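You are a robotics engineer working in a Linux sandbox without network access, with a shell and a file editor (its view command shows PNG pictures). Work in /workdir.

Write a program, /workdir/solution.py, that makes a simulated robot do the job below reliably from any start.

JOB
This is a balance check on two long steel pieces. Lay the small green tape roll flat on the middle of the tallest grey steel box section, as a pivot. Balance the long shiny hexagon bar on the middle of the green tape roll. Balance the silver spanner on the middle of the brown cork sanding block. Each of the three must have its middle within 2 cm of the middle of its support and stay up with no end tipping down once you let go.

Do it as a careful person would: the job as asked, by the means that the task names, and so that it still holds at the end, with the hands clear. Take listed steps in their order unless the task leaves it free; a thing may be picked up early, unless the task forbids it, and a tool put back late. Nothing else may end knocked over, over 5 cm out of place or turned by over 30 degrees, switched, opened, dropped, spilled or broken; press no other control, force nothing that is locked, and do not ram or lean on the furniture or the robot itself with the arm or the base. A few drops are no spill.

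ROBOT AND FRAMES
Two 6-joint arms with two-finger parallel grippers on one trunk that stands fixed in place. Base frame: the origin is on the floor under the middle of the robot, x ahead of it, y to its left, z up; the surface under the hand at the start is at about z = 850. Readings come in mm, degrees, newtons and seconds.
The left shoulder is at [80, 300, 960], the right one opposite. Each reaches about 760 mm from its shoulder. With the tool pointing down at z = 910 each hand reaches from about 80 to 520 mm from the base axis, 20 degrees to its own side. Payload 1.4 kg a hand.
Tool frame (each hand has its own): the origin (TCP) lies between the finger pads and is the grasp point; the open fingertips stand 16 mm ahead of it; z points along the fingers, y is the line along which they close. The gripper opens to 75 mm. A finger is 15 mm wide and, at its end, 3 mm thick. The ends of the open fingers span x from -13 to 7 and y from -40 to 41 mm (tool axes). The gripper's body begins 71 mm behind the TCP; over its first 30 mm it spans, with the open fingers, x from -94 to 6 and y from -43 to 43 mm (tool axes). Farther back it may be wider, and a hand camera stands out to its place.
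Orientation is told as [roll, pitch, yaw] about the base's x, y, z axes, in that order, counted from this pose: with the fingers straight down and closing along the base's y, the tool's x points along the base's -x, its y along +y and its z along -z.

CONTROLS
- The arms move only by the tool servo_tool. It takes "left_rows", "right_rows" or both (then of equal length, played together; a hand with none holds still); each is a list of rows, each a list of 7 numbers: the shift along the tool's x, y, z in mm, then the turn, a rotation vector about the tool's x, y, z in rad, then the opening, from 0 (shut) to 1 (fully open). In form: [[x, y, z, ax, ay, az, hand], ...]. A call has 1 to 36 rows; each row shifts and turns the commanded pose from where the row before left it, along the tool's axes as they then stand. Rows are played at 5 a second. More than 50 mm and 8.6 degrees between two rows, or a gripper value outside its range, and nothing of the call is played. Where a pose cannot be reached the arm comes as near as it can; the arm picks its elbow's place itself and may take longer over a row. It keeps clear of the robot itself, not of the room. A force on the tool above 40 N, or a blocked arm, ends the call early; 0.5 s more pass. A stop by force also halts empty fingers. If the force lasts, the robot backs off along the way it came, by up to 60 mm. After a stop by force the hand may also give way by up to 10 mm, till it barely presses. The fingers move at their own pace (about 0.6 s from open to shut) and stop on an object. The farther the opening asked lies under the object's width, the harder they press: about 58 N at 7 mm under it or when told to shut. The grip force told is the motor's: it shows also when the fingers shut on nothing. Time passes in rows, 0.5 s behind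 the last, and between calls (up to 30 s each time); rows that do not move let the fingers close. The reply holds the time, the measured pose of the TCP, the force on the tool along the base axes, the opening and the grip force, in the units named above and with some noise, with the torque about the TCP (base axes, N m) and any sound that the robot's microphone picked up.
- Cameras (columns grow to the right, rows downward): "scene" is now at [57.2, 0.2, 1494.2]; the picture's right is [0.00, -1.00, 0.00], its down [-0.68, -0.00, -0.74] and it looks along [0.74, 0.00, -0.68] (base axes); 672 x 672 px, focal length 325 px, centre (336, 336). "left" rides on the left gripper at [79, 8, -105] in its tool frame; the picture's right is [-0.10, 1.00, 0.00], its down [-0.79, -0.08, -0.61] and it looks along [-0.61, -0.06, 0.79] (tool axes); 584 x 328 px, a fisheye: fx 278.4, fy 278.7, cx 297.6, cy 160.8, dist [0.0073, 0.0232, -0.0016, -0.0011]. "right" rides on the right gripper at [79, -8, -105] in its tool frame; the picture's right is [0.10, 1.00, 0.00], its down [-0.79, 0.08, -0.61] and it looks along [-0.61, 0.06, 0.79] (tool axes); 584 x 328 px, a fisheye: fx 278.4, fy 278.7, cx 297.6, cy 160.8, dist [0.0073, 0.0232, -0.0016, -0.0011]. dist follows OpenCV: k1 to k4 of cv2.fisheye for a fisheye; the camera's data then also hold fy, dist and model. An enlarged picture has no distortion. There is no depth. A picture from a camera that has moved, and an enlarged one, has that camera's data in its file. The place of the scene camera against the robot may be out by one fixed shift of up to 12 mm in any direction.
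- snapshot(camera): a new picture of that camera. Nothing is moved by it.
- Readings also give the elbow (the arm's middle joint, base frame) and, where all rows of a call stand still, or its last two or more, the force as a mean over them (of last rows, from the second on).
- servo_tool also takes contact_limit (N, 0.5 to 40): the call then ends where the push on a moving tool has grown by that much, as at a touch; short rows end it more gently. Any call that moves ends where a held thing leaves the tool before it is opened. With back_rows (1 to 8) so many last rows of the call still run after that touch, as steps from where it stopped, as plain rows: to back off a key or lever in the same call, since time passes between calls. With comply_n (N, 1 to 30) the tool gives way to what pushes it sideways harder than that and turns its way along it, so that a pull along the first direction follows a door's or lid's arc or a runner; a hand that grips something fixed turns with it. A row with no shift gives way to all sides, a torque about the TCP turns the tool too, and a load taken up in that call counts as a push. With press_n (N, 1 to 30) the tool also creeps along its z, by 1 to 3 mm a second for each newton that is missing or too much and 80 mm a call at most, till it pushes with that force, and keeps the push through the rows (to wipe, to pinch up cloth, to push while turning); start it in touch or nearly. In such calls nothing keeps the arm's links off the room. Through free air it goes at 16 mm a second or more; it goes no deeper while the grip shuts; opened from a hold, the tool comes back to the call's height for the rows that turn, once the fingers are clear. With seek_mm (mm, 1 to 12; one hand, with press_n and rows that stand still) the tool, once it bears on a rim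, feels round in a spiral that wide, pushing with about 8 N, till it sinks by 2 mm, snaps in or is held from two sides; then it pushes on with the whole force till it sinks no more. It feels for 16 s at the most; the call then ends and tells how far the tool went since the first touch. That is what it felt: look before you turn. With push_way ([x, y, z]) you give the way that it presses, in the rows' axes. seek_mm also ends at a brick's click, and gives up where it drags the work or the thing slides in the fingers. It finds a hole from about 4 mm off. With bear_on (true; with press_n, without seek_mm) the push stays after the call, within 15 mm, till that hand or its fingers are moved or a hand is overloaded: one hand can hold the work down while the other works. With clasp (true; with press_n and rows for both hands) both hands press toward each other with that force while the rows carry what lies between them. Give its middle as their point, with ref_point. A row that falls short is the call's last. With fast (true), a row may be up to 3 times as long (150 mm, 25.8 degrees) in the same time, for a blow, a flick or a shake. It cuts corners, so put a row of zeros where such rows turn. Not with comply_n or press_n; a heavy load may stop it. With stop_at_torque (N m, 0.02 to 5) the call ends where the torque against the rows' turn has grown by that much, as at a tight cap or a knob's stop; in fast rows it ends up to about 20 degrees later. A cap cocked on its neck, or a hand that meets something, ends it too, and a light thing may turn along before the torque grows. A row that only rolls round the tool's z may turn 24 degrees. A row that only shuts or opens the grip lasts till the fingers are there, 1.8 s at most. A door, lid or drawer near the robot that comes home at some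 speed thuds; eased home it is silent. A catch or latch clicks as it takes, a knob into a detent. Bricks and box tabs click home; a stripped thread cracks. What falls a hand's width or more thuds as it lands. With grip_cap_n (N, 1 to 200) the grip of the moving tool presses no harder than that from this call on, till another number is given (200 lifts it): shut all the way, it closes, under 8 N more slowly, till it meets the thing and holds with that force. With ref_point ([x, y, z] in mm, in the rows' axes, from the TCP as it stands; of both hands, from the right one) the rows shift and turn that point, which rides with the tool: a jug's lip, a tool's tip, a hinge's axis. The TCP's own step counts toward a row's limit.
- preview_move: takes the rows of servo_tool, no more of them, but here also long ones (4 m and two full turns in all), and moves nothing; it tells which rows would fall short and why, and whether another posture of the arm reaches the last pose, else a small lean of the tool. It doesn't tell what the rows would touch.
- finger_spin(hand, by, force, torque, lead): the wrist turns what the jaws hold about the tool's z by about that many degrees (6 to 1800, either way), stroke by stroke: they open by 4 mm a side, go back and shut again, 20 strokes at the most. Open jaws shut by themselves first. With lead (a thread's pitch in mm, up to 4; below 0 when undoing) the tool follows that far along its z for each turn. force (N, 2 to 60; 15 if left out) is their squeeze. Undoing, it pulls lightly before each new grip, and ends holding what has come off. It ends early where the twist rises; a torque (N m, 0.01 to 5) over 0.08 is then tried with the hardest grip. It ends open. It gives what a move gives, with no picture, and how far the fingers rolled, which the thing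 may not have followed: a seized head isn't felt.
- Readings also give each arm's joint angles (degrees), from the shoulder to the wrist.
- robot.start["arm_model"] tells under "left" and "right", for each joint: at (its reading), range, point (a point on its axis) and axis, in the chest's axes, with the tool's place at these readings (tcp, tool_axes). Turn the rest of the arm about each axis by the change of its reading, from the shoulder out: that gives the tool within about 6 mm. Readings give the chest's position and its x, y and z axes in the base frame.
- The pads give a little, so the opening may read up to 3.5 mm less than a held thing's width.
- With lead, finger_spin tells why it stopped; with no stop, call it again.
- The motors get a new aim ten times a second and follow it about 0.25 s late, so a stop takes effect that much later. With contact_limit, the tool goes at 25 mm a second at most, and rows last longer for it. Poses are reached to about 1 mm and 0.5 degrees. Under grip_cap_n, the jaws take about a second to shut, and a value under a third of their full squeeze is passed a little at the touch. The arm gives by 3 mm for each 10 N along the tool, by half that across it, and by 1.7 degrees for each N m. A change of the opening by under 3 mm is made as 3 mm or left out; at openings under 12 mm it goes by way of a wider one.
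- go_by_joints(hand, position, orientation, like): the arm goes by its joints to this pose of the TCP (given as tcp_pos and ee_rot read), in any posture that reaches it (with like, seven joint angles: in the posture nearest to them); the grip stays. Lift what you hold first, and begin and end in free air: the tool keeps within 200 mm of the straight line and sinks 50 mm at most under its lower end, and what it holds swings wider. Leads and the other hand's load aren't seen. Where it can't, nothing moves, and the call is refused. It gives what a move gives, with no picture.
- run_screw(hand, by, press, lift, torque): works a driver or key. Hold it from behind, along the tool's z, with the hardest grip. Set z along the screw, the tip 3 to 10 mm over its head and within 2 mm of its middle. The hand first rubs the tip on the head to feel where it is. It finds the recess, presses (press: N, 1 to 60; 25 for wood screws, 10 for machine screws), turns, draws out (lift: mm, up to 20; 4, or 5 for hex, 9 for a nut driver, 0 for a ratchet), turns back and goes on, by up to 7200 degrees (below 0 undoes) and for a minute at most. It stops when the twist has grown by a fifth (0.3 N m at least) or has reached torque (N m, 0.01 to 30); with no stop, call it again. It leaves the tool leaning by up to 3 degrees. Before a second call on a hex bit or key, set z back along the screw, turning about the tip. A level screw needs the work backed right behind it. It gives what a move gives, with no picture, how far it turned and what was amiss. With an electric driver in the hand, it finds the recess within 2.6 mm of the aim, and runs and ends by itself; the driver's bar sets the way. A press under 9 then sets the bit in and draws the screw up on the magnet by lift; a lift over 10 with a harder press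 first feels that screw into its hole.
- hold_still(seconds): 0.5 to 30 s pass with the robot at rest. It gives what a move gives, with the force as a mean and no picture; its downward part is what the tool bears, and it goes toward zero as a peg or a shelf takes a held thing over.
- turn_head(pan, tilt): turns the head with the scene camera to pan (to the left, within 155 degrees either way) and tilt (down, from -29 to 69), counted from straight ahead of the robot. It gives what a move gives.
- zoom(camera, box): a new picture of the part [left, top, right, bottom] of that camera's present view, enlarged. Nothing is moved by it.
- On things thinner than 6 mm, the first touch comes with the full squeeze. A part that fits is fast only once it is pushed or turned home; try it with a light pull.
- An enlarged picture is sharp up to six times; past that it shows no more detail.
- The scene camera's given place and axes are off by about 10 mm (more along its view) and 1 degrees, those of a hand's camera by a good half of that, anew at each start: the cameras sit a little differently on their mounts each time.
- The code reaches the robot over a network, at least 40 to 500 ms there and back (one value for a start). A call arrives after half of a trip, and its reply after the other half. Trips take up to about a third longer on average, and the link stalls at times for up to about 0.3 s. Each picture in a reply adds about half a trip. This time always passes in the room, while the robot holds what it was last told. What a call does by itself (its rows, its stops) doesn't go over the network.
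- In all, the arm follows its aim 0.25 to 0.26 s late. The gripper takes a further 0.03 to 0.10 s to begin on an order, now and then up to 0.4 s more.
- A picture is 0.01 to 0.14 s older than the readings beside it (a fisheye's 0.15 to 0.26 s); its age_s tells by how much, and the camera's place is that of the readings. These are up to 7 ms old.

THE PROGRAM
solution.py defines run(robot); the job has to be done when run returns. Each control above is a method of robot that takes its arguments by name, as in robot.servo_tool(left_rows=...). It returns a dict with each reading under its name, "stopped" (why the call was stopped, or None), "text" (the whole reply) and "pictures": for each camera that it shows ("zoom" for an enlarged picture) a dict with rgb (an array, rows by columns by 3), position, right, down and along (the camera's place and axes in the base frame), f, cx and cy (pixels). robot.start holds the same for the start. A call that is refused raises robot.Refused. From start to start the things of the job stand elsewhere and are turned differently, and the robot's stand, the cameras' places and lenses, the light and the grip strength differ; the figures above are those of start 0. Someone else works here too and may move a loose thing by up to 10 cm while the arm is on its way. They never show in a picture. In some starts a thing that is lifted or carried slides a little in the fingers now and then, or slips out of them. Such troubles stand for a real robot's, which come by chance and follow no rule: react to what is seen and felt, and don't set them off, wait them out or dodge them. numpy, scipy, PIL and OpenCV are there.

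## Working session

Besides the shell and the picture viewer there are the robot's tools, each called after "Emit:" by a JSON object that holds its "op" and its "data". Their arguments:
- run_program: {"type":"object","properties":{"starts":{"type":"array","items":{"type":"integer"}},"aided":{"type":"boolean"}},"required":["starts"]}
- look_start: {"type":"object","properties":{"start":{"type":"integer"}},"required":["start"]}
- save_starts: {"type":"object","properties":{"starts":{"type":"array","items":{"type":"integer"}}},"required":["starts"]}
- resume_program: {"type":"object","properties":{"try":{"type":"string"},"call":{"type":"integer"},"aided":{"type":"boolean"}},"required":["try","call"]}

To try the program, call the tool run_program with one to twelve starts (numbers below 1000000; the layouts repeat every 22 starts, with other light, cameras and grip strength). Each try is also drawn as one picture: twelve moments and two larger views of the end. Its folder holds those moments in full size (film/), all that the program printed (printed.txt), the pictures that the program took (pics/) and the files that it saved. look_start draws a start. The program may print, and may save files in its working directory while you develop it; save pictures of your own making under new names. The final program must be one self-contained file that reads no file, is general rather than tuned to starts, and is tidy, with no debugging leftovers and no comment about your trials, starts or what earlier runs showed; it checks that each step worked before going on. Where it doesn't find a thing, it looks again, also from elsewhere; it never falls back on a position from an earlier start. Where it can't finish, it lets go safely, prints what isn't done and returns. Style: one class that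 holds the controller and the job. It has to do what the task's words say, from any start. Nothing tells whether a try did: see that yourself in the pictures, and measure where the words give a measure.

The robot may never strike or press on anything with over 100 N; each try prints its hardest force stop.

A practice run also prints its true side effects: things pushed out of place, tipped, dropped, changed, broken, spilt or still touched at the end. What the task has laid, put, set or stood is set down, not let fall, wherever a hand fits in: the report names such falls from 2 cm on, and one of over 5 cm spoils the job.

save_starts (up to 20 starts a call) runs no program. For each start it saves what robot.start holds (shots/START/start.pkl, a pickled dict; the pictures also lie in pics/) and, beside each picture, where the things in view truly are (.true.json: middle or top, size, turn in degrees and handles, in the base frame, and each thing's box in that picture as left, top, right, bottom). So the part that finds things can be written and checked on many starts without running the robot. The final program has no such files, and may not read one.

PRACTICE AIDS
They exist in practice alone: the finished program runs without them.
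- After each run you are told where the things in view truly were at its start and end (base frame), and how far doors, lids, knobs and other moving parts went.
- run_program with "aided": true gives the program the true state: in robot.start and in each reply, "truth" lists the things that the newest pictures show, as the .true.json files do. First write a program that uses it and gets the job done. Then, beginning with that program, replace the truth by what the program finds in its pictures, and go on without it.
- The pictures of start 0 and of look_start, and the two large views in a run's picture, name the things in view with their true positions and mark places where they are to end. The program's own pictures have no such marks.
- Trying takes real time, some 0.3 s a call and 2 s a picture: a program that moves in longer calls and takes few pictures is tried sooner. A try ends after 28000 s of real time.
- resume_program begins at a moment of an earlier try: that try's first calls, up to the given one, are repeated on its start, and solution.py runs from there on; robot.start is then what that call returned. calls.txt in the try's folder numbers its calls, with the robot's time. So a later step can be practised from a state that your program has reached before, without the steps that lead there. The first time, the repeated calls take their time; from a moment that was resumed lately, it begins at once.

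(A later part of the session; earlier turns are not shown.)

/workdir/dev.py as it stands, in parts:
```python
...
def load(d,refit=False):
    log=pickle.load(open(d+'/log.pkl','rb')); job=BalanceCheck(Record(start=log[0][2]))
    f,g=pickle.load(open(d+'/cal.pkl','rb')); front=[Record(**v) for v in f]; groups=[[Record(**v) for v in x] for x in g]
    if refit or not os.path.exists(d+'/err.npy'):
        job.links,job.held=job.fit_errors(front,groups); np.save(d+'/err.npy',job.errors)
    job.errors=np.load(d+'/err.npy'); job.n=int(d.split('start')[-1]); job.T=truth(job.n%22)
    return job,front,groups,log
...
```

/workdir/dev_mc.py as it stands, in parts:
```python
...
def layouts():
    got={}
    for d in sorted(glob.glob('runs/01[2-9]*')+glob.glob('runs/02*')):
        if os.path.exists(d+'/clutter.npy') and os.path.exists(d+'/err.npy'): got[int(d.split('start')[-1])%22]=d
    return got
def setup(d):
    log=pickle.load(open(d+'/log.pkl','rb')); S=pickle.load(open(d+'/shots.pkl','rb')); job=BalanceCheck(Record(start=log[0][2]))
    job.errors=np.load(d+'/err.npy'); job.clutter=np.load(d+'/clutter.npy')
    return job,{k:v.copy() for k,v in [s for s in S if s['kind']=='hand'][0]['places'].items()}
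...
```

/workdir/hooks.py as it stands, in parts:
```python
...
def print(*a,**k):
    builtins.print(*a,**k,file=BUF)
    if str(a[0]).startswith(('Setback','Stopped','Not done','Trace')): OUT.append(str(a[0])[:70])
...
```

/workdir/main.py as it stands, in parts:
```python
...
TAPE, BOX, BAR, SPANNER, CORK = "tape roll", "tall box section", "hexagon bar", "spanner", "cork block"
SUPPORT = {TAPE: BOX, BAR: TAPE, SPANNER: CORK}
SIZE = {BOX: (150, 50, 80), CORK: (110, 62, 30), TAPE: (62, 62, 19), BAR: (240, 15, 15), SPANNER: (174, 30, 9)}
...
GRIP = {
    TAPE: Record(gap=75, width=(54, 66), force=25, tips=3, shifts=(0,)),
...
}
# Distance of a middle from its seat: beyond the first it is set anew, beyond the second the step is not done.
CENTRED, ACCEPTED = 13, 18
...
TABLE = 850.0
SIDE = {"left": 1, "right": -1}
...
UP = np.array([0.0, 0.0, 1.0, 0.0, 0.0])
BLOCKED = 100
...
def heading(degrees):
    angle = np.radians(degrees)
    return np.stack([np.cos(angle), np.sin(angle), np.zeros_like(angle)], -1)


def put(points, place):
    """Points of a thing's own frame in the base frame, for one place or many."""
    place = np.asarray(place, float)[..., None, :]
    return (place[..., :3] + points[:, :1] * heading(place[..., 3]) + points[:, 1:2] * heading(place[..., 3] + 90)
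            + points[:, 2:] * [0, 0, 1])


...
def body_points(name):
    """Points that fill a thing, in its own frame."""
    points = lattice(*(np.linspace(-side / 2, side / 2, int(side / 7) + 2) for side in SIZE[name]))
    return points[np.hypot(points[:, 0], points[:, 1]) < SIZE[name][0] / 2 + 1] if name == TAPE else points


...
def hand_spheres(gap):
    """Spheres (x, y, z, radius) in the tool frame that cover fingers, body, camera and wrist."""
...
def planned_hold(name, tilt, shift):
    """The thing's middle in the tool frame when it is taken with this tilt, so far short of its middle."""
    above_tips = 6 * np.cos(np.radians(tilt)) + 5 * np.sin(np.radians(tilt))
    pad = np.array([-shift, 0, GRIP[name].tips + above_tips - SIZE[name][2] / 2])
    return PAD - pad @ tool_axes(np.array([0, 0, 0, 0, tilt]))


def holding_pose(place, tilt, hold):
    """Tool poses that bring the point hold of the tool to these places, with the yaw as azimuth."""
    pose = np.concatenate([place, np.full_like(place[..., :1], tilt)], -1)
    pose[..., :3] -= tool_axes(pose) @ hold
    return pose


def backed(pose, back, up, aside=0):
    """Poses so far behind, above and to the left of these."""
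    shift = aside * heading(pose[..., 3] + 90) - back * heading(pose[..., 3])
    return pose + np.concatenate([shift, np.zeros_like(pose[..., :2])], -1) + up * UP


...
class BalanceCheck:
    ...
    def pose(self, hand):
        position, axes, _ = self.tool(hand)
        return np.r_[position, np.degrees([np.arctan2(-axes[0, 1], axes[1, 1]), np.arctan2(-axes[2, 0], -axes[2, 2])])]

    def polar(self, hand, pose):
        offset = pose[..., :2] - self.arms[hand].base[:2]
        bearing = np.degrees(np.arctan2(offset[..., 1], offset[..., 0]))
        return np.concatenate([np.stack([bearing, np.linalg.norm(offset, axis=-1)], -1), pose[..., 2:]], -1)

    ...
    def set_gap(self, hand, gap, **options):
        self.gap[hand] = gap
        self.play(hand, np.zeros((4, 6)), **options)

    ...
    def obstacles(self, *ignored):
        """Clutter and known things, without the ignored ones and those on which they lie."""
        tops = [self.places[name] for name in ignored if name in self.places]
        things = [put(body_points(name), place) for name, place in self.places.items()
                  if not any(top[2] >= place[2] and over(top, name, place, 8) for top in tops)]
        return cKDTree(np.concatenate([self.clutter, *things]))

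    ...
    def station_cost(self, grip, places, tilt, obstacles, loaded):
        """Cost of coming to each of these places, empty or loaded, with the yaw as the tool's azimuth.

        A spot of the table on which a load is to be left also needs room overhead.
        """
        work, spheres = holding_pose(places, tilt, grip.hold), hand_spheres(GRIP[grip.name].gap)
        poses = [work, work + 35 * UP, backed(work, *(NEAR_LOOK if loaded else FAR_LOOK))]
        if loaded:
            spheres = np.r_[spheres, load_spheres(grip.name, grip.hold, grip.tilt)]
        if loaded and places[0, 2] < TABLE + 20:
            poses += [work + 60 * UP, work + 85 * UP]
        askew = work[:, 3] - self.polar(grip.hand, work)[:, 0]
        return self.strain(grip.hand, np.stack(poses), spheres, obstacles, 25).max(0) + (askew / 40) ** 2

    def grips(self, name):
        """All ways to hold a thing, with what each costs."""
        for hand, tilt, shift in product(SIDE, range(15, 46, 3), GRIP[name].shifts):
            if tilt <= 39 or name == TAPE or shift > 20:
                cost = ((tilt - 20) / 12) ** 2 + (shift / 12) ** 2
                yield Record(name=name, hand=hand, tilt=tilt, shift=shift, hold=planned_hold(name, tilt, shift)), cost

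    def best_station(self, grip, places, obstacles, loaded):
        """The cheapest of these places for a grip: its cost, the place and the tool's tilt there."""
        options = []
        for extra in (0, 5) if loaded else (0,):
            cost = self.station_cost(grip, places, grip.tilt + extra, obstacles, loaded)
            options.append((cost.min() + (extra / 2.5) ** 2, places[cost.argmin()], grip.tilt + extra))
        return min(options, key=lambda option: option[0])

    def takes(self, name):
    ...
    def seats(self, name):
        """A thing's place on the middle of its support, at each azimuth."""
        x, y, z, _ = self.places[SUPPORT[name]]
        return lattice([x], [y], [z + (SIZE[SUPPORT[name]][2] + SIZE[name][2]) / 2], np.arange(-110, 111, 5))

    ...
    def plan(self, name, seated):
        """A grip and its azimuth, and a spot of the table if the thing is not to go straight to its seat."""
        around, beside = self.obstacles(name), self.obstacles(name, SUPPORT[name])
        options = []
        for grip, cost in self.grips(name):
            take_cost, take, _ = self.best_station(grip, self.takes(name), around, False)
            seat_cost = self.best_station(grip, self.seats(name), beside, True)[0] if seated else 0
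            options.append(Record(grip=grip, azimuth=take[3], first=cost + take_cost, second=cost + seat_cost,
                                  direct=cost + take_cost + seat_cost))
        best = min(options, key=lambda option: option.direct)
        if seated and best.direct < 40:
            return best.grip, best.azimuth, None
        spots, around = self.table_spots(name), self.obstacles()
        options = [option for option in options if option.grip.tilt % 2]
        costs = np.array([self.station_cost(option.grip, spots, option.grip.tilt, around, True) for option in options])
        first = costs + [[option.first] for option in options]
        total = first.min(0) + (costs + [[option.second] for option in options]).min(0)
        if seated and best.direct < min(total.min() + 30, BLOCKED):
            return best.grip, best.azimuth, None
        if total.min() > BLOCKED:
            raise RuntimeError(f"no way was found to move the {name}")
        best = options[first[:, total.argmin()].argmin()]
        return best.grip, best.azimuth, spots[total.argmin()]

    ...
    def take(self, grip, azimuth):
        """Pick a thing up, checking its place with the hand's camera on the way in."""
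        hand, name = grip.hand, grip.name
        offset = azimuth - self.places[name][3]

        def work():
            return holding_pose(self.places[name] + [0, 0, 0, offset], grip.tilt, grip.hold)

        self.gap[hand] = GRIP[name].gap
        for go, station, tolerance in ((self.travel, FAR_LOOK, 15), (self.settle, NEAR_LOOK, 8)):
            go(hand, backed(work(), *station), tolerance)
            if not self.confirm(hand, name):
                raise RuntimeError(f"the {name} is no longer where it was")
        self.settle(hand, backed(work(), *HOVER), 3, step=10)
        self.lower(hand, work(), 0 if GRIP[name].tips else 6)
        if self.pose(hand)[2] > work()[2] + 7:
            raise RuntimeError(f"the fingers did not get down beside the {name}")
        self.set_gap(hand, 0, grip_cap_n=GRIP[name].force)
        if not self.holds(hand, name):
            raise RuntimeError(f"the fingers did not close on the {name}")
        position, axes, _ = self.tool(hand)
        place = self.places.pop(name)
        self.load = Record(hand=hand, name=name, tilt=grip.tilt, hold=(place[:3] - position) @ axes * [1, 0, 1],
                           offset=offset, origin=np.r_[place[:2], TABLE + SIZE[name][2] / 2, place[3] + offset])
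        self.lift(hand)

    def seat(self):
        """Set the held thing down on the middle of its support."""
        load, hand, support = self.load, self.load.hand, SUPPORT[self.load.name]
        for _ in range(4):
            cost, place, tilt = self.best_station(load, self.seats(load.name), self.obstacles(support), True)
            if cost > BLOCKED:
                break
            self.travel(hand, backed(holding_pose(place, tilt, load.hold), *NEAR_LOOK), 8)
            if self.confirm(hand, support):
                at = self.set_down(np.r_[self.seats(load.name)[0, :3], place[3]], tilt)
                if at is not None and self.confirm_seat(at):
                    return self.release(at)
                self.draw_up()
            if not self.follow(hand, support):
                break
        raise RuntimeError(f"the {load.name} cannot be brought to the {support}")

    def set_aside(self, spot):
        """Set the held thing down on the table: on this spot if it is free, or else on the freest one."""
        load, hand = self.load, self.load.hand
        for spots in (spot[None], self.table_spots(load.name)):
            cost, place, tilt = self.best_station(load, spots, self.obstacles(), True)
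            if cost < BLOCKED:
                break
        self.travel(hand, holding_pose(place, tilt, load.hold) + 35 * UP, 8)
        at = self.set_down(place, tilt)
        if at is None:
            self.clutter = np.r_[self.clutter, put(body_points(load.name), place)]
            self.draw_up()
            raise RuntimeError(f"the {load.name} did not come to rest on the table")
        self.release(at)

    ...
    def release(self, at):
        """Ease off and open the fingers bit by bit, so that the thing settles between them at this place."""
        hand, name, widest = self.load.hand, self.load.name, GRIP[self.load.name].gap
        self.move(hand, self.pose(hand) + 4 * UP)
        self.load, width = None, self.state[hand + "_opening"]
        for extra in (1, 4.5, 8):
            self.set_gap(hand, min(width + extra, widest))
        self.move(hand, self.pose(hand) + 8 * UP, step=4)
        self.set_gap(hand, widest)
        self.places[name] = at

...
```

View /workdir/view/a.png

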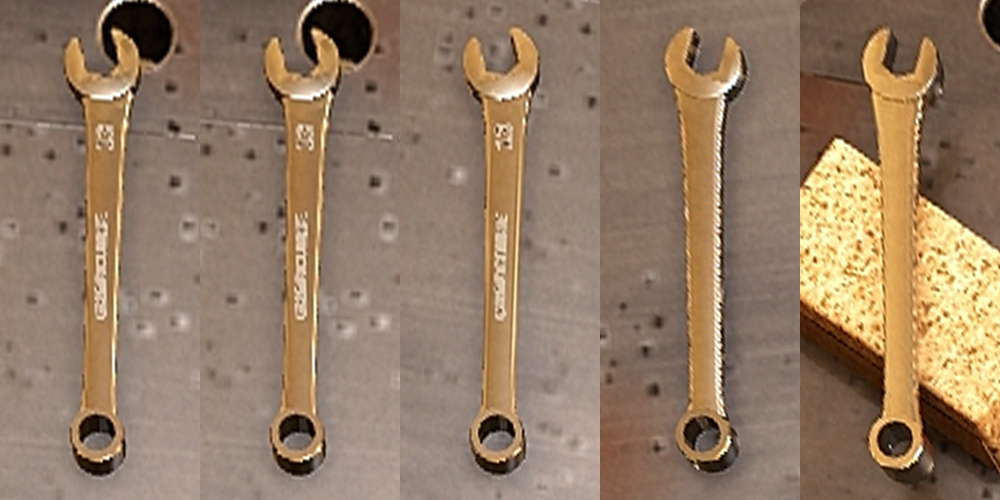

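```bash
cd /workdir && python - <<'EOF'
s=open('main.py').read()
def rep(a,b):
    global s
    assert s.count(a)==1,(s.count(a),a)
    s=s.replace(a,b)
rep('''def holding_pose(place, tilt, hold):''','''def make_grip(name, hand, tilt, shift, skew=0, force=None):
    """A way to take a thing: so far short of its middle, with the fingers turned out of square by the skew."""
    return Record(name=name, hand=hand, tilt=tilt, shift=shift, skew=skew, hold=planned_hold(name, tilt, shift),
                  gap=GRIP[name].gap + 0.7 * abs(skew), force=force or GRIP[name].force)


def squared(places, grip):
    """Places of a thing once the closing fingers have turned it square to them; the yaw is the azimuth."""
    return backed(backed(places, grip.shift, 0) + [0, 0, 0, grip.skew], -grip.shift, 0)


def holding_pose(place, tilt, hold):''')
rep('''    """Poses so far behind, above and to the left of these."""
    shift = aside * heading(pose[..., 3] + 90) - back * heading(pose[..., 3])
    return pose + np.concatenate([shift, np.zeros_like(pose[..., :2])], -1) + up * UP
''','''    """Poses or places so far behind, above and to the left of these."""
    shift = aside * heading(pose[..., 3] + 90) - back * heading(pose[..., 3]) + [0, 0, up]
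    return np.concatenate([pose[..., :3] + shift, pose[..., 3:]], -1)
''')
rep("work, spheres = holding_pose(places, tilt, grip.hold), hand_spheres(GRIP[grip.name].gap)","work, spheres = holding_pose(places, tilt, grip.hold), hand_spheres(grip.gap)")
rep('''        """All ways to hold a thing, with what each costs."""''','''        """All ways to hold a thing squarely, with what each costs."""''')
rep('''                cost = ((tilt - 20) / 12) ** 2 + (shift / 12) ** 2
                yield Record(name=name, hand=hand, tilt=tilt, shift=shift, hold=planned_hold(name, tilt, shift)), cost
''','''                yield make_grip(name, hand, tilt, shift), ((tilt - 20) / 12) ** 2 + (shift / 12) ** 2
''')
rep('''    def best_station(self, grip, places, obstacles, loaded):
        """The cheapest of these places for a grip: its cost, the place and the tool's tilt there."""
        options = []
        for extra in (0, 5) if loaded else (0,):
            cost = self.station_cost(grip, places, grip.tilt + extra, obstacles, loaded)
            options.append((cost.min() + (extra / 2.5) ** 2, places[cost.argmin()], grip.tilt + extra))
        return min(options, key=lambda option: option[0])
''','''    def best_station(self, grip, places, obstacles):
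        """The cheapest of these places on which to leave a load: its cost, the place and the tool's tilt there."""
        options = []
        for extra in (0, 5):
            cost = self.station_cost(grip, places, grip.tilt + extra, obstacles, True)
            options.append((cost.min() + (extra / 2.5) ** 2, places[cost.argmin()], grip.tilt + extra))
        return min(options, key=lambda option: option[0])

    def best_take(self, square, obstacles):
        """The cheapest way to take a thing with a grip, or askew where that is cramped: cost, grip and azimuth."""
        name, takes, options = square.name, self.takes(square.name), []
        for skew in (0,) if name == TAPE else SKEWS:
            grip = make_grip(name, square.hand, square.tilt, square.shift, skew)
            places = squared(takes, grip)
            cost = self.station_cost(grip, places, grip.tilt, obstacles, False)
            if skew:
                room = obstacles.query(put(body_points(name), places))[0].min(-1)
                cost += 15 + (skew / 8) ** 2 + BLOCKED * (room < 8)
            options.append((cost.min(), grip, takes[cost.argmin(), 3]))
            if cost.min() < 15:
                break
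        return min(options, key=lambda option: option[0])
''')
rep('''            take_cost, take, _ = self.best_station(grip, self.takes(name), around, False)
            seat_cost = self.best_station(grip, self.seats(name), beside, True)[0] if seated else 0
            options.append(Record(grip=grip, azimuth=take[3], first''','''            seat_cost = self.best_station(grip, self.seats(name), beside)[0] if seated else 0
            take_cost, grip, azimuth = self.best_take(grip, around)
            options.append(Record(grip=grip, azimuth=azimuth, first''')
rep("self.best_station(load, self.seats(load.name), self.obstacles(support), True)","self.best_station(load, self.seats(load.name), self.obstacles(support))")
rep("self.best_station(load, spots, self.obstacles(), True)","self.best_station(load, spots, self.obstacles())")
rep('''        def work():
            return holding_pose(self.places[name] + [0, 0, 0, offset], grip.tilt, grip.hold)

        self.gap[hand] = GRIP[name].gap
''','''        def place():
            return squared(self.places[name] + [0, 0, 0, offset], grip)

        def work():
            return holding_pose(place(), grip.tilt, grip.hold)

        self.gap[hand] = grip.gap
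''')
rep("self.set_gap(hand, 0, grip_cap_n=GRIP[name].force)","self.set_gap(hand, 0, grip_cap_n=grip.force)")
rep('''        place = self.places.pop(name)
        self.load = Record(hand=hand, name=name, tilt=grip.tilt, hold=(place[:3] - position) @ axes * [1, 0, 1],
                           offset=offset, origin=np.r_[place[:2], TABLE + SIZE[name][2] / 2, place[3] + offset])
''','''        x, y, z, azimuth = place()
        self.load = Record(hand=hand, name=name, tilt=grip.tilt, gap=GRIP[name].gap, offset=offset,
                           hold=([x, y, z] - position) @ axes * [1, 0, 1],
                           origin=np.array([x, y, TABLE + SIZE[name][2] / 2, azimuth]))
        del self.places[name]
''')
rep("hand, name, widest = self.load.hand, self.load.name, GRIP[self.load.name].gap","hand, name, widest = self.load.hand, self.load.name, self.load.gap")
rep('''# Distance of a middle''','''SKEWS = (0, 10, -10, 20, -20, 30, -30)
# Distance of a middle''')
open('main.py','w').write(s)
EOF
cat > dev_mc2.py <<'EOF'
from dev_mc import *
L=layouts(); F=[f for p in (0,1) for f in pickle.load(open(f'mc{p}.pkl','rb'))[0]]
job,P=setup(L[1]); job.places=P; P[TAPE]=job.seats(TAPE)[0]*[1,1,1,0]; P[BAR]=P[BAR]+[20,-98,0,23]; F.append((1,BAR,BAR,dict(P)))
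for lay,mover,n,P in F:
    job,_=setup(L[lay]); job.places=P; t=time.process_time()
    try: g,az,spot=job.plan(n,True); r=f"{g.hand} t{g.tilt} s{g.shift} skew{g.skew} {'via' if spot is not None else ''}"
    except RuntimeError:
        a=min(job.best_take(g,job.obstacles(n))[0] for g,_ in job.grips(n)); b=min(job.best_station(g,job.seats(n),job.obstacles(n,SUPPORT[n]))[0] for g,_ in job.grips(n))
        r=f"NONE take {a:.0f} seat {b:.0f} radius {min(job.polar(h,P[mover])[1] for h in SIDE):.0f} near {job.obstacles(mover).query(put(body_points(mover),P[mover]))[0].min():.0f}"
    print(lay,mover[:4],n[:4],P[mover].round(),r,round(time.process_time()-t,1))
EOF
OMP_NUM_THREADS=1 python dev_mc2.py
```

```text
0 span span [705.  95. 854.  31.] NONE take 143 seat 0 radius 677 near 77 7.9
0 span span [673.  95. 854.  27.] left t45 s24 skew-20  1.1
2 hexa hexa [ 594. -133.  858.  -26.] NONE take 131 seat 0 radius 560 near 8 12.2
8 span span [728. 118. 854.  14.] left t45 s42 skew-30  7.5
10 tape tape [ 655. -209.  860.   -5.] NONE take 107 seat 0 radius 602 near 23 2.6
12 tall hexa [509. -51. 890. -77.] NONE take 121 seat 0 radius 514 near 0 11.3
12 hexa hexa [597.  60. 858.  19.] NONE take 128 seat 0 radius 588 near 24 12.6
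14 cork span [650. 102. 865. -43.] NONE take 1 seat 112 radius 622 near 8 9.5
16 tall tape [698. -51. 890.  76.] NONE take 0 seat 276 radius 684 near 15 3.2
16 tall tape [715. -62. 890.  78.] NONE take 0 seat 354 radius 697 near 16 3.8
3 hexa hexa [ 726. -128.  858.  -19.] right t45 s48 skew20  10.2
15 tall hexa [484.  98. 890.   6.] NONE take 115 seat 0 radius 470 near 1 7.3
15 tall hexa [509.  92. 890.   1.] NONE take 113 seat 0 radius 495 near 3 7.5
1 hexa hexa [ 610. -194.  858.   22.] right t27 s0 skew-20  1.7
```

```bash
cd /workdir && wc main.py && sed -n 1,420p main.py
```

```text
 1126  7373 59064 main.py
"""Balance check: tape roll on the tall box section, hexagon bar on the tape, spanner on the cork block.

Lengths are in mm and angles in degrees. A tool pose is (x, y, z, azimuth, tilt): the fingers close
along a level line and lean forward by the tilt. A thing's place is (x, y, z, yaw) of its middle.
"""
from collections import Counter
from itertools import product
from types import SimpleNamespace as Record

import cv2
import numpy as np
from scipy.spatial import cKDTree
from scipy.spatial.transform import Rotation

TAPE, BOX, BAR, SPANNER, CORK = "tape roll", "tall box section", "hexagon bar", "spanner", "cork block"
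SUPPORT = {TAPE: BOX, BAR: TAPE, SPANNER: CORK}
SIZE = {BOX: (150, 50, 80), CORK: (110, 62, 30), TAPE: (62, 62, 19), BAR: (240, 15, 15), SPANNER: (174, 30, 9)}
# gap: opening on the way in and out; width: opening that shows a hold; tips: fingertips above the
# thing's underside; shifts: how far short of its middle it may be taken.
GRIP = {
    TAPE: Record(gap=75, width=(54, 66), force=25, tips=3, shifts=(0,)),
    BAR: Record(gap=40, width=(10, 19), force=200, tips=1.5, shifts=(0, 12, 24, 48)),
    SPANNER: Record(gap=40, width=(7, 19), force=200, tips=0, shifts=(0, 12, 24, 42)),
}
SKEWS = (0, 10, -10, 20, -20, 30, -30)
# Distance of a middle from its seat: beyond the first it is set anew, beyond the second the step is not done.
CENTRED, ACCEPTED = 13, 18
TRIES = 7

TABLE = 850.0
SIDE = {"left": 1, "right": -1}
JOINTS = (0, 1, 3, 4, 5, 6)
FULL_GAP = 75.0
PAD = np.array([0.0, 0.0, 10.0])
TOOL_DOWN = np.diag([-1.0, 1.0, -1.0])
UP = np.array([0.0, 0.0, 1.0, 0.0, 0.0])
BLOCKED = 100
# Stations on the way to a working pose: so far behind it and so far above it.
FAR_LOOK, NEAR_LOOK, HOVER = (100, 70), (20, 35), (0, 20)
# A leaning tool creeps forward by about this much as its load comes to rest.
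CREEP = 2
# Bearing and distance from the arm's base, height, azimuth and tilt (left arm; mirrored for the right).
PARKED = (70, 260, 1000, 70, 15)
CALIBRATION_POSES = ((5, 400, 1000, -45, 18), (0, 330, 1000, 0, 25), (-20, 380, 1000, -25, 35),
                     (-30, 450, 990, 30, 25), (-40, 480, 1000, -40, 25), (-25, 420, 1000, -90, 22),
                     (-25, 360, 985, -10, 6), (0, 430, 1000, 35, 25))
SEARCH_POSES = ((20, 270, 1030, 10, 18), (-15, 290, 1030, -15, 18), (-45, 340, 1030, -35, 20),
                (-35, 400, 1012, 25, 28), (10, 370, 1012, -52, 25))

# Unknown errors: a mount (shift, turn) for each head pan; a mount, joint zeros and a base for each arm.
HEAD_PANS, HEAD_TILT = (-30, 30, 0), 50
SLOT = {0: 0, -30: 6, 30: 12, "left": 18, "right": 36}
DEGREE = np.pi / 180
ERROR_SPREAD = np.array(
    [10, 10, 15, DEGREE, DEGREE, DEGREE] + 2 * ([5] * 3 + [0.5 * DEGREE] * 3)
    + 2 * ([5, 5, 10] + [0.7 * DEGREE] * 3 + [1.5 * DEGREE] * 5 + [4 * DEGREE] + [5] * 3 + [0.4 * DEGREE] * 3))
MAP_CORNER, MAP_SHAPE = np.array([220.0, -760.0]), (800, 1560)

# Agreement of edges needed to find a thing anywhere, and to confirm it where it is expected.
FOUND, CONFIRMED = 0.5, 0.4
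YAWS = {TAPE: [0], BOX: range(-90, 90, 4), CORK: range(-90, 90, 5), BAR: range(-90, 90, 2),
        SPANNER: range(-180, 180, 3)}
# Least brightness and greenness of the upper face, next to the table's.
LEAST_TINT = {TAPE: (-0.6, 0.25), BOX: (-0.2, -0.05), CORK: (0.3, 0.05), BAR: (-0.1, 0.01), SPANNER: (-0.1, 0.01)}


# ---------------------------------------------------------------- geometry

def tool_axes(pose):
    """Rotation matrices of tool poses."""
    azimuth, tilt = np.radians(pose[..., 3]), np.radians(pose[..., 4])
    z = np.stack([np.cos(azimuth) * np.sin(tilt), np.sin(azimuth) * np.sin(tilt), -np.cos(tilt)], -1)
    y = np.stack([-np.sin(azimuth), np.cos(azimuth), np.zeros_like(azimuth)], -1)
    return np.stack([np.cross(y, z), y, z], -1)


def turn(vector):
    return Rotation.from_rotvec(vector).as_matrix()


def heading(degrees):
    angle = np.radians(degrees)
    return np.stack([np.cos(angle), np.sin(angle), np.zeros_like(angle)], -1)


def put(points, place):
    """Points of a thing's own frame in the base frame, for one place or many."""
    place = np.asarray(place, float)[..., None, :]
    return (place[..., :3] + points[:, :1] * heading(place[..., 3]) + points[:, 1:2] * heading(place[..., 3] + 90)
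            + points[:, 2:] * [0, 0, 1])


def lattice(*axes):
    return np.stack(np.meshgrid(*axes, indexing="ij"), -1).reshape(-1, len(axes)).astype(float)


def body_points(name):
    """Points that fill a thing, in its own frame."""
    points = lattice(*(np.linspace(-side / 2, side / 2, int(side / 7) + 2) for side in SIZE[name]))
    return points[np.hypot(points[:, 0], points[:, 1]) < SIZE[name][0] / 2 + 1] if name == TAPE else points


def over(places, support, place, margin):
    """Whether these places lie over a support that stands at this place."""
    away = places[..., :3] - place[:3]
    return ((np.abs(away @ heading(place[3])) < SIZE[support][0] / 2 + margin)
            & (np.abs(away @ heading(place[3] + 90)) < SIZE[support][1] / 2 + margin))


def hand_bodies(gap):
    """Convex sets of points in the tool frame that cover each finger and the gripper's body."""
    tip, root = lattice((-7, 6), (0, 4), [16]), lattice((-52, 7), (0, 36), [-55])
    finger = np.linspace(tip, root, 6).reshape(-1, 3) + [0, gap / 2, 0]
    return [finger, finger * [1, -1, 1], lattice((-94, -40, 7), np.linspace(-75, 75, 7), (-62, -100))]


def wrist_bodies():
    """Convex sets of points in the tool frame that cover the hand's camera, its bracket and the wrist."""
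    return [lattice((66, 98), (-16, 16), (-94, -124)), lattice((0, 70), (-9, 9), (-104, -120)),
            lattice((-88, 0), (-42, 42), (-100, -240))]


def hand_spheres(gap):
    """Spheres (x, y, z, radius) in the tool frame that cover fingers, body, camera and wrist."""
    fingers = [(x, side * (gap / 2 + out), z, radius) for side in (-1, 1)
               for x, out, z, radius in ((0, 1, 10, 5), (-5, 5, -6, 11), (-15, 10, -25, 17), (-30, 16, -50, 26))]
    body = [(x, y, -90, 26) for x in (-72, -44, -16) for y in (-22, 22)]
    rest = [(25, 0, -112, 12), (50, 0, -110, 12), (80, 0, -107, 20), (-44, 0, -130, 42), (-44, 0, -175, 50)]
    return np.array(fingers + body + rest, float)


def load_spheres(name, hold, tilt):
    """Spheres in the tool frame that cover a thing held level, with its middle at hold."""
    length, width, height = SIZE[name]
    if name == TAPE:
        points, radius = (length - height) / 2 * heading(np.arange(0, 360, 45)), height / 2
    else:
        points, radius = lattice(np.linspace(8 - length / 2, length / 2 - 8, 13), [0], [0]), 10
    return np.c_[hold + points @ tool_axes(np.array([0, 0, 0, 0, tilt])), np.full(len(points), radius)]


def planned_hold(name, tilt, shift):
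    """The thing's middle in the tool frame when it is taken with this tilt, so far short of its middle."""
    above_tips = 6 * np.cos(np.radians(tilt)) + 5 * np.sin(np.radians(tilt))
    pad = np.array([-shift, 0, GRIP[name].tips + above_tips - SIZE[name][2] / 2])
    return PAD - pad @ tool_axes(np.array([0, 0, 0, 0, tilt]))


def make_grip(name, hand, tilt, shift, skew=0, force=None):
    """A way to take a thing: so far short of its middle, with the fingers turned out of square by the skew."""
    return Record(name=name, hand=hand, tilt=tilt, shift=shift, skew=skew, hold=planned_hold(name, tilt, shift),
                  gap=GRIP[name].gap + 0.7 * abs(skew), force=force or GRIP[name].force)


def squared(places, grip):
    """Places of a thing once the closing fingers have turned it square to them; the yaw is the azimuth."""
    return backed(backed(places, grip.shift, 0) + [0, 0, 0, grip.skew], -grip.shift, 0)


def holding_pose(place, tilt, hold):
    """Tool poses that bring the point hold of the tool to these places, with the yaw as azimuth."""
    pose = np.concatenate([place, np.full_like(place[..., :1], tilt)], -1)
    pose[..., :3] -= tool_axes(pose) @ hold
    return pose


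def backed(pose, back, up, aside=0):
    """Poses or places so far behind, above and to the left of these."""
    shift = aside * heading(pose[..., 3] + 90) - back * heading(pose[..., 3]) + [0, 0, up]
    return np.concatenate([pose[..., :3] + shift, pose[..., 3:]], -1)


def arm_geometry(start, hand):
    """Link lengths and joint ranges from the robot's own arm model."""
    model = start["arm_model"][hand]
    points, axes = np.array(model["point"]) + start["chest position"], np.array(model["axis"], float)
    wrist = points[6] + axes[6] * ((points[5] - points[6]) @ axes[6])
    upper, fore = points[3] - points[1], points[4] - points[3]
    lengths = np.linalg.norm([upper, fore, wrist - points[4]], axis=1)
    return Record(points=points, axes=axes, at=np.array(model["at"]), limit=np.array(model["range"])[:, 1],
                  base=np.r_[points[0, :2], points[1, 2]], offset=np.linalg.norm((points[1] - points[0])[:2]),
                  lengths=lengths, bend=model["at"][3] - np.degrees(np.arccos(upper @ fore / lengths[0] / lengths[1])),
                  wrist=np.array(model["tool_axes"]) @ (wrist - model["tcp"] - start["chest position"]))


# ---------------------------------------------------------------- cameras

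def twist_at(view, errors):
    twist = view.basis @ errors
    return view.eye + twist[:3], turn(twist[3:])


def corrected(view, errors):
    """The view with its camera where the calibration says that it truly is."""
    eye, rotation = twist_at(view, errors)
    return Record(**{**vars(view), "eye": eye, "axes": view.axes @ rotation.T})


def project(view, points):
    """Pixels (column, row) at which a view shows points."""
    local = (points - view.eye) @ view.axes.T
    if view.dist is None:
        return local[..., :2] / np.maximum(local[..., 2:], 1e-3) * view.focal + view.centre
    radius = np.hypot(local[..., 0], local[..., 1]) + 1e-9
    angle = np.arctan2(radius, local[..., 2])
    scale = angle * np.polyval([*view.dist[::-1], 1], angle * angle) / radius
    return local[..., :2] * scale[..., None] * view.focal + view.centre


def uncovered(view, bodies):
    """Mask of the pixels that these convex sets of points leave free."""
    cover = np.zeros(view.open.shape, np.uint8)
    for points in bodies:
        cv2.fillConvexPoly(cover, cv2.convexHull(np.clip(project(view, points), -3000, 3000).astype(np.int32)), 1)
    return cv2.dilate(cover, np.ones((7, 7), np.uint8)) == 0


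def masked(view, ignored, blank=()):
    """The view with the parts behind the first bodies left out, and those behind the second ones free of edges."""
    return Record(**{**vars(view), "open": view.open * uncovered(view, ignored),
                     "edges": view.edges * uncovered(view, blank)[..., None] if blank else view.edges})


def from_above(views, z=TABLE, corner=MAP_CORNER, shape=MAP_SHAPE):
    """Map of the level plane at z (rows along x, columns along y) and the mask of what the views cover."""
    points = lattice(corner[0] + np.arange(shape[0]), corner[1] + np.arange(shape[1]), [z])
    picture, seen = np.zeros((*shape, 3), np.uint8), np.zeros(shape, bool)
    for view in views:
        pixels = project(view, points).reshape(*shape, 2).astype(np.float32)
        part = cv2.remap(view.open, pixels, None, cv2.INTER_LINEAR) > 0.99
        picture[part] = cv2.remap(view.rgb, pixels, None, cv2.INTER_LINEAR)[part]
        seen |= part
    return picture, seen


def blur(image, sigma):
    return cv2.GaussianBlur(image, (0, 0), sigma)


def texture(picture):
    """Fine pattern of a map, freed of brightness and glare."""
    grey = np.log(cv2.cvtColor(picture, cv2.COLOR_RGB2GRAY).astype(np.float32) + 20)
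    band = blur(grey, 1.3) - blur(grey, 4)
    return np.tanh(band / (2 * np.sqrt(blur(band * band, 12)) + 0.01))


def match_patches(first, second, usable, reach, step):
    """Table points of one texture map and the points of another where the same patch is found."""
    half, pairs = 18, []
    edge = half + reach
    usable = cv2.erode(usable.astype(np.uint8), np.ones((2 * half + 5,) * 2, np.uint8))
    for i, j in product(range(edge, MAP_SHAPE[0] - edge, step), range(edge, MAP_SHAPE[1] - edge, step)):
        if not usable[i, j]:
            continue
        fit = cv2.matchTemplate(second[i - edge:i + edge + 1, j - edge:j + edge + 1],
                                first[i - half:i + half + 1, j - half:j + half + 1], cv2.TM_CCOEFF_NORMED)
        _, peak, _, (b, a) = cv2.minMaxLoc(fit)
        if peak < 0.5 or not (0 < a < 2 * reach and 0 < b < 2 * reach):
            continue
        near = fit[a - 1:a + 2, b - 1:b + 2]
        mixed = (near[0, 2] + near[2, 0] - near[0, 0] - near[2, 2]) / 4
        bend = np.array([[2 * peak - near[0, 1] - near[2, 1], mixed], [mixed, 2 * peak - near[1, 0] - near[1, 2]]])
        weak, strong = np.linalg.eigvalsh(bend)
        if weak > 0.2 * strong:
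            fine = np.linalg.solve(bend, [(near[2, 1] - near[0, 1]) / 2, (near[1, 2] - near[1, 0]) / 2])
            pairs.append([[i, j], fine + [i + a - reach, j + b - reach]])
    pairs = np.reshape(pairs, (-1, 2, 2)) + MAP_CORNER
    return np.concatenate([pairs, np.full((len(pairs), 2, 1), TABLE)], -1)


def table_hits(view, rays, errors):
    """Where rays of a view meet the table, and how that changes with the errors."""
    eye, rotation = twist_at(view, errors)
    rays = rays @ rotation.T
    rays = rays * (TABLE - eye[2]) / rays[:, 2:]
    motion = np.concatenate([np.broadcast_to(np.eye(3), (len(rays), 3, 3)), np.cross(np.eye(3), rays[:, None])], 1)
    slope = motion[..., :2] - motion[..., 2:] * (rays[:, None, :2] / rays[:, None, 2:])
    return (eye + rays)[:, :2], slope.transpose(0, 2, 1) @ view.basis


def solve_errors(links, errors, scales):
    """Errors under which linked rays meet on the table, and the number of links that hold in each view."""
    for scale in np.repeat(scales, 4):
        normal, gradient, held = np.diag(ERROR_SPREAD ** -2), errors / ERROR_SPREAD ** 2, []
        for first, second in links:
            (a, slope_a), (b, slope_b) = table_hits(*first, errors), table_hits(*second, errors)
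            weight = (1 + ((a - b) ** 2).sum(1) / scale ** 2) ** -2
            held.append(int((weight > 0.25).sum()))
            weight = np.repeat(weight, 2) * 20 / (20 + weight.sum()) / max(1, scale / 3) ** 2
            slope = (slope_a - slope_b).reshape(-1, len(errors))
            normal += slope.T @ (slope * weight[:, None])
            gradient += slope.T @ ((a - b).ravel() * weight)
        errors = errors - np.linalg.solve(normal, gradient)
    return errors, held


def standing_points(front, others):
    """Points above the table, from the parallax between the head's front views and its turned views."""
    eye, pitch = front[0].eye, 2
    picture, seen = from_above(front)
    pattern = texture(picture)[::pitch, ::pitch]
    maps = [(views[0].eye, texture(picture), part) for views in others for picture, part in [from_above(views)]]
    grid = np.stack(np.meshgrid(np.arange(0, MAP_SHAPE[1], pitch), np.arange(0, MAP_SHAPE[0], pitch)), -1)
    ratios, costs = np.arange(0, 1.3, 0.02), []
    for ratio in ratios:
        total, count = np.zeros_like(pattern), np.zeros_like(pattern)
        for other_eye, other, part in maps:
            source = (grid + ratio * (eye - other_eye)[1::-1]).astype(np.float32)
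            covered = cv2.remap(part.astype(np.float32), source, None, cv2.INTER_NEAREST)
            total += covered * (cv2.remap(other, source, None, cv2.INTER_LINEAR) - pattern) ** 2
            count += covered
        costs.append((blur(total, 2.5) + 0.02) / (blur(count * pattern ** 2, 2.5) + 0.02))
    costs = np.array(costs)
    best, ratio = costs.min(0), ratios[costs.argmin(0)]
    sure = seen[::pitch, ::pitch] & (best < 0.45) & (best < 0.5 * costs[:2].min(0))
    shadow = np.c_[grid[sure][:, ::-1] + MAP_CORNER, np.full(sure.sum(), TABLE)]
    points = shadow + (eye - shadow) * (ratio[sure] / (1 + ratio[sure]))[:, None]
    points = points[points[:, 0] > MAP_CORNER[0] + 80]
    for radius, least in ((10, 20), (14, 70), (14, 25)):
        points = points[cKDTree(points).query_ball_point(points, radius, return_length=True) >= least]
    return np.unique(np.round(points / 8), axis=0) * 8


# ---------------------------------------------------------------- finding things

def edge(points, weight, faces=((0, 0, 1), (0, 0, 1)), bulge=0):
    """Samples of an edge: point, tangent, the normals of its two faces, silhouette offset and weight."""
    tangents = np.gradient(points, axis=0)
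    tangents /= np.linalg.norm(tangents, axis=1, keepdims=True)
    columns = [points, tangents, *faces, [bulge], [weight / len(points)]]
    return np.hstack([np.broadcast_to(column, (len(points), np.shape(column)[-1])) for column in columns])


def block_edges(size):
    half, edges = np.array(size) / 2, []
    for along, a, b in product(range(3), (-1, 1), (-1, 1)):
        way, first, second = np.roll(np.eye(3), -along, 0) * [[1], [a], [b]]
        points = half * (first + second + np.linspace(-0.85, 0.85, int(size[along] / 9) + 3)[:, None] * way)
        edges.append(edge(points, np.sqrt(size[along]), (first, second)))
    return edges


def tape_edges():
    out, up = heading(np.arange(0, 360, 10)), np.array([0, 0, 1])
    rings = [edge(radius * out + 9.5 * up, weight) for radius, weight in ((31, 2), (20, 1), (16.5, 1))]
    return rings + [edge(31 * out - 9.5 * up, 2, (out, -up))]


def blanks(length):
    """Lines beside and beyond a slender thing, where an edge along it speaks against a match."""
    end = length / 2
    lines = [([25 - end, 15, 0], [end - 35, 15, 0], -1.0), ([end + 12, 7, 0], [end + 32, 7, 0], -0.6),
             ([-end - 12, 7, 0], [-end - 32, 7, 0], -0.6)]
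    return [edge(np.linspace(a, b, int(abs(b[0] - a[0]) / 14) + 2) * [1, side, 1], weight)
            for a, b, weight in lines for side in (-1, 1)]


def bar_edges():
    out, edges = np.roll(heading(np.arange(0, 360, 30)), 1, axis=1), blanks(240)
    for sign in (-1, 1):
        edges.append(edge(np.linspace([-116, 0, 0], [116, 0, 0], 30), 3, bulge=7.4 * sign))
        edges.append(edge(7.4 * out + [120 * sign, 0, 0], 1.5, (out, (sign, 0, 0))))
    return edges


def spanner_edges():
    x, out = np.linspace(-58, 58, 16), heading(np.arange(0, 360, 24))
    edges = blanks(174) + [edge(radius * out + [-75, 0, 4], 1.3) for radius in (6.3, 10.5)]
    for side in ([1, 1, 1], [1, -1, 1]):
        edges.append(edge(np.c_[x, np.interp(x, (-58, 0, 35, 58), (5.5, 6.2, 7.2, 9.3)), np.ones_like(x)] * side, 2))
        edges.append(edge((15 * heading(np.arange(55, 131, 15)) + [75, 0, 1]) * side, 1))
    return edges


EDGES = {name: np.concatenate(edges) for name, edges in (
    (TAPE, tape_edges()), (BOX, block_edges(SIZE[BOX])), (BAR, bar_edges()),
    (SPANNER, spanner_edges()), (CORK, block_edges(SIZE[CORK])))}


def tints(rgb):
    """Brightness, warmth and greenness on a logarithmic scale."""
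    mix = np.array([[0.33, 1, -0.5], [0.33, 0, 1], [0.33, -1, -0.5]], np.float32)
    return np.log(rgb.astype(np.float32) + 20) @ mix


def edge_field(rgb):
    """Each pixel's gradient with its angle doubled; the length tends to 1 on a clear, straight edge."""
    rows, columns = np.gradient(blur(tints(rgb), 0.8), axis=(0, 1))
    parts = [columns ** 2 - rows ** 2, 2 * columns * rows, columns ** 2 + rows ** 2]
    tensor = blur(np.stack([part.sum(-1) for part in parts], -1), 0.8)
    return tensor[..., :2] / (tensor[..., 2:] + 0.03 ** 2)


def sample(image, pixels):
    flat = pixels.reshape(len(pixels), -1, 2).astype(np.float32)
    return cv2.remap(image, flat, None, cv2.INTER_LINEAR)


def agreement(name, places, views, share=0.45):
    """How well a thing's edges show at each of these places, up to 1; less unless this share of them is in sight."""
    model, total, seen, facing, shown = EDGES[name], 0, 1e-9, 0, 0
    points = put(model[:, :3], places)
    tangents, first, second = (put(model[:, k:k + 3], places * [0, 0, 0, 1]) for k in (3, 6, 9))
    for view in views:
        sight = view.eye - points
        aside = np.cross(tangents, sight)
        rim = points + aside * model[:, 12:13] / np.linalg.norm(aside, axis=-1, keepdims=True)
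        pixels = project(view, rim)
        way = (project(view, rim + tangents) - pixels) @ [1, 1j]
        field = sample(view.edges, pixels) @ [1, -1j]
        weight = model[:, 13] * (np.maximum((first * sight).sum(-1), (second * sight).sum(-1)) > 0)
        facing = np.maximum(facing, weight)
        weight = weight * sample(view.open, pixels)
        shown = np.maximum(shown, weight)
        along = -(field * way / (way.conj() + 1e-9)).real
        total = total + (weight * np.where(weight > 0, along, np.maximum(along, 0))).sum(-1)
        seen = seen + np.maximum(weight, 0).sum(-1)
    return total / seen * np.minimum(1, shown.sum(-1) / facing.sum(-1) / share)
```

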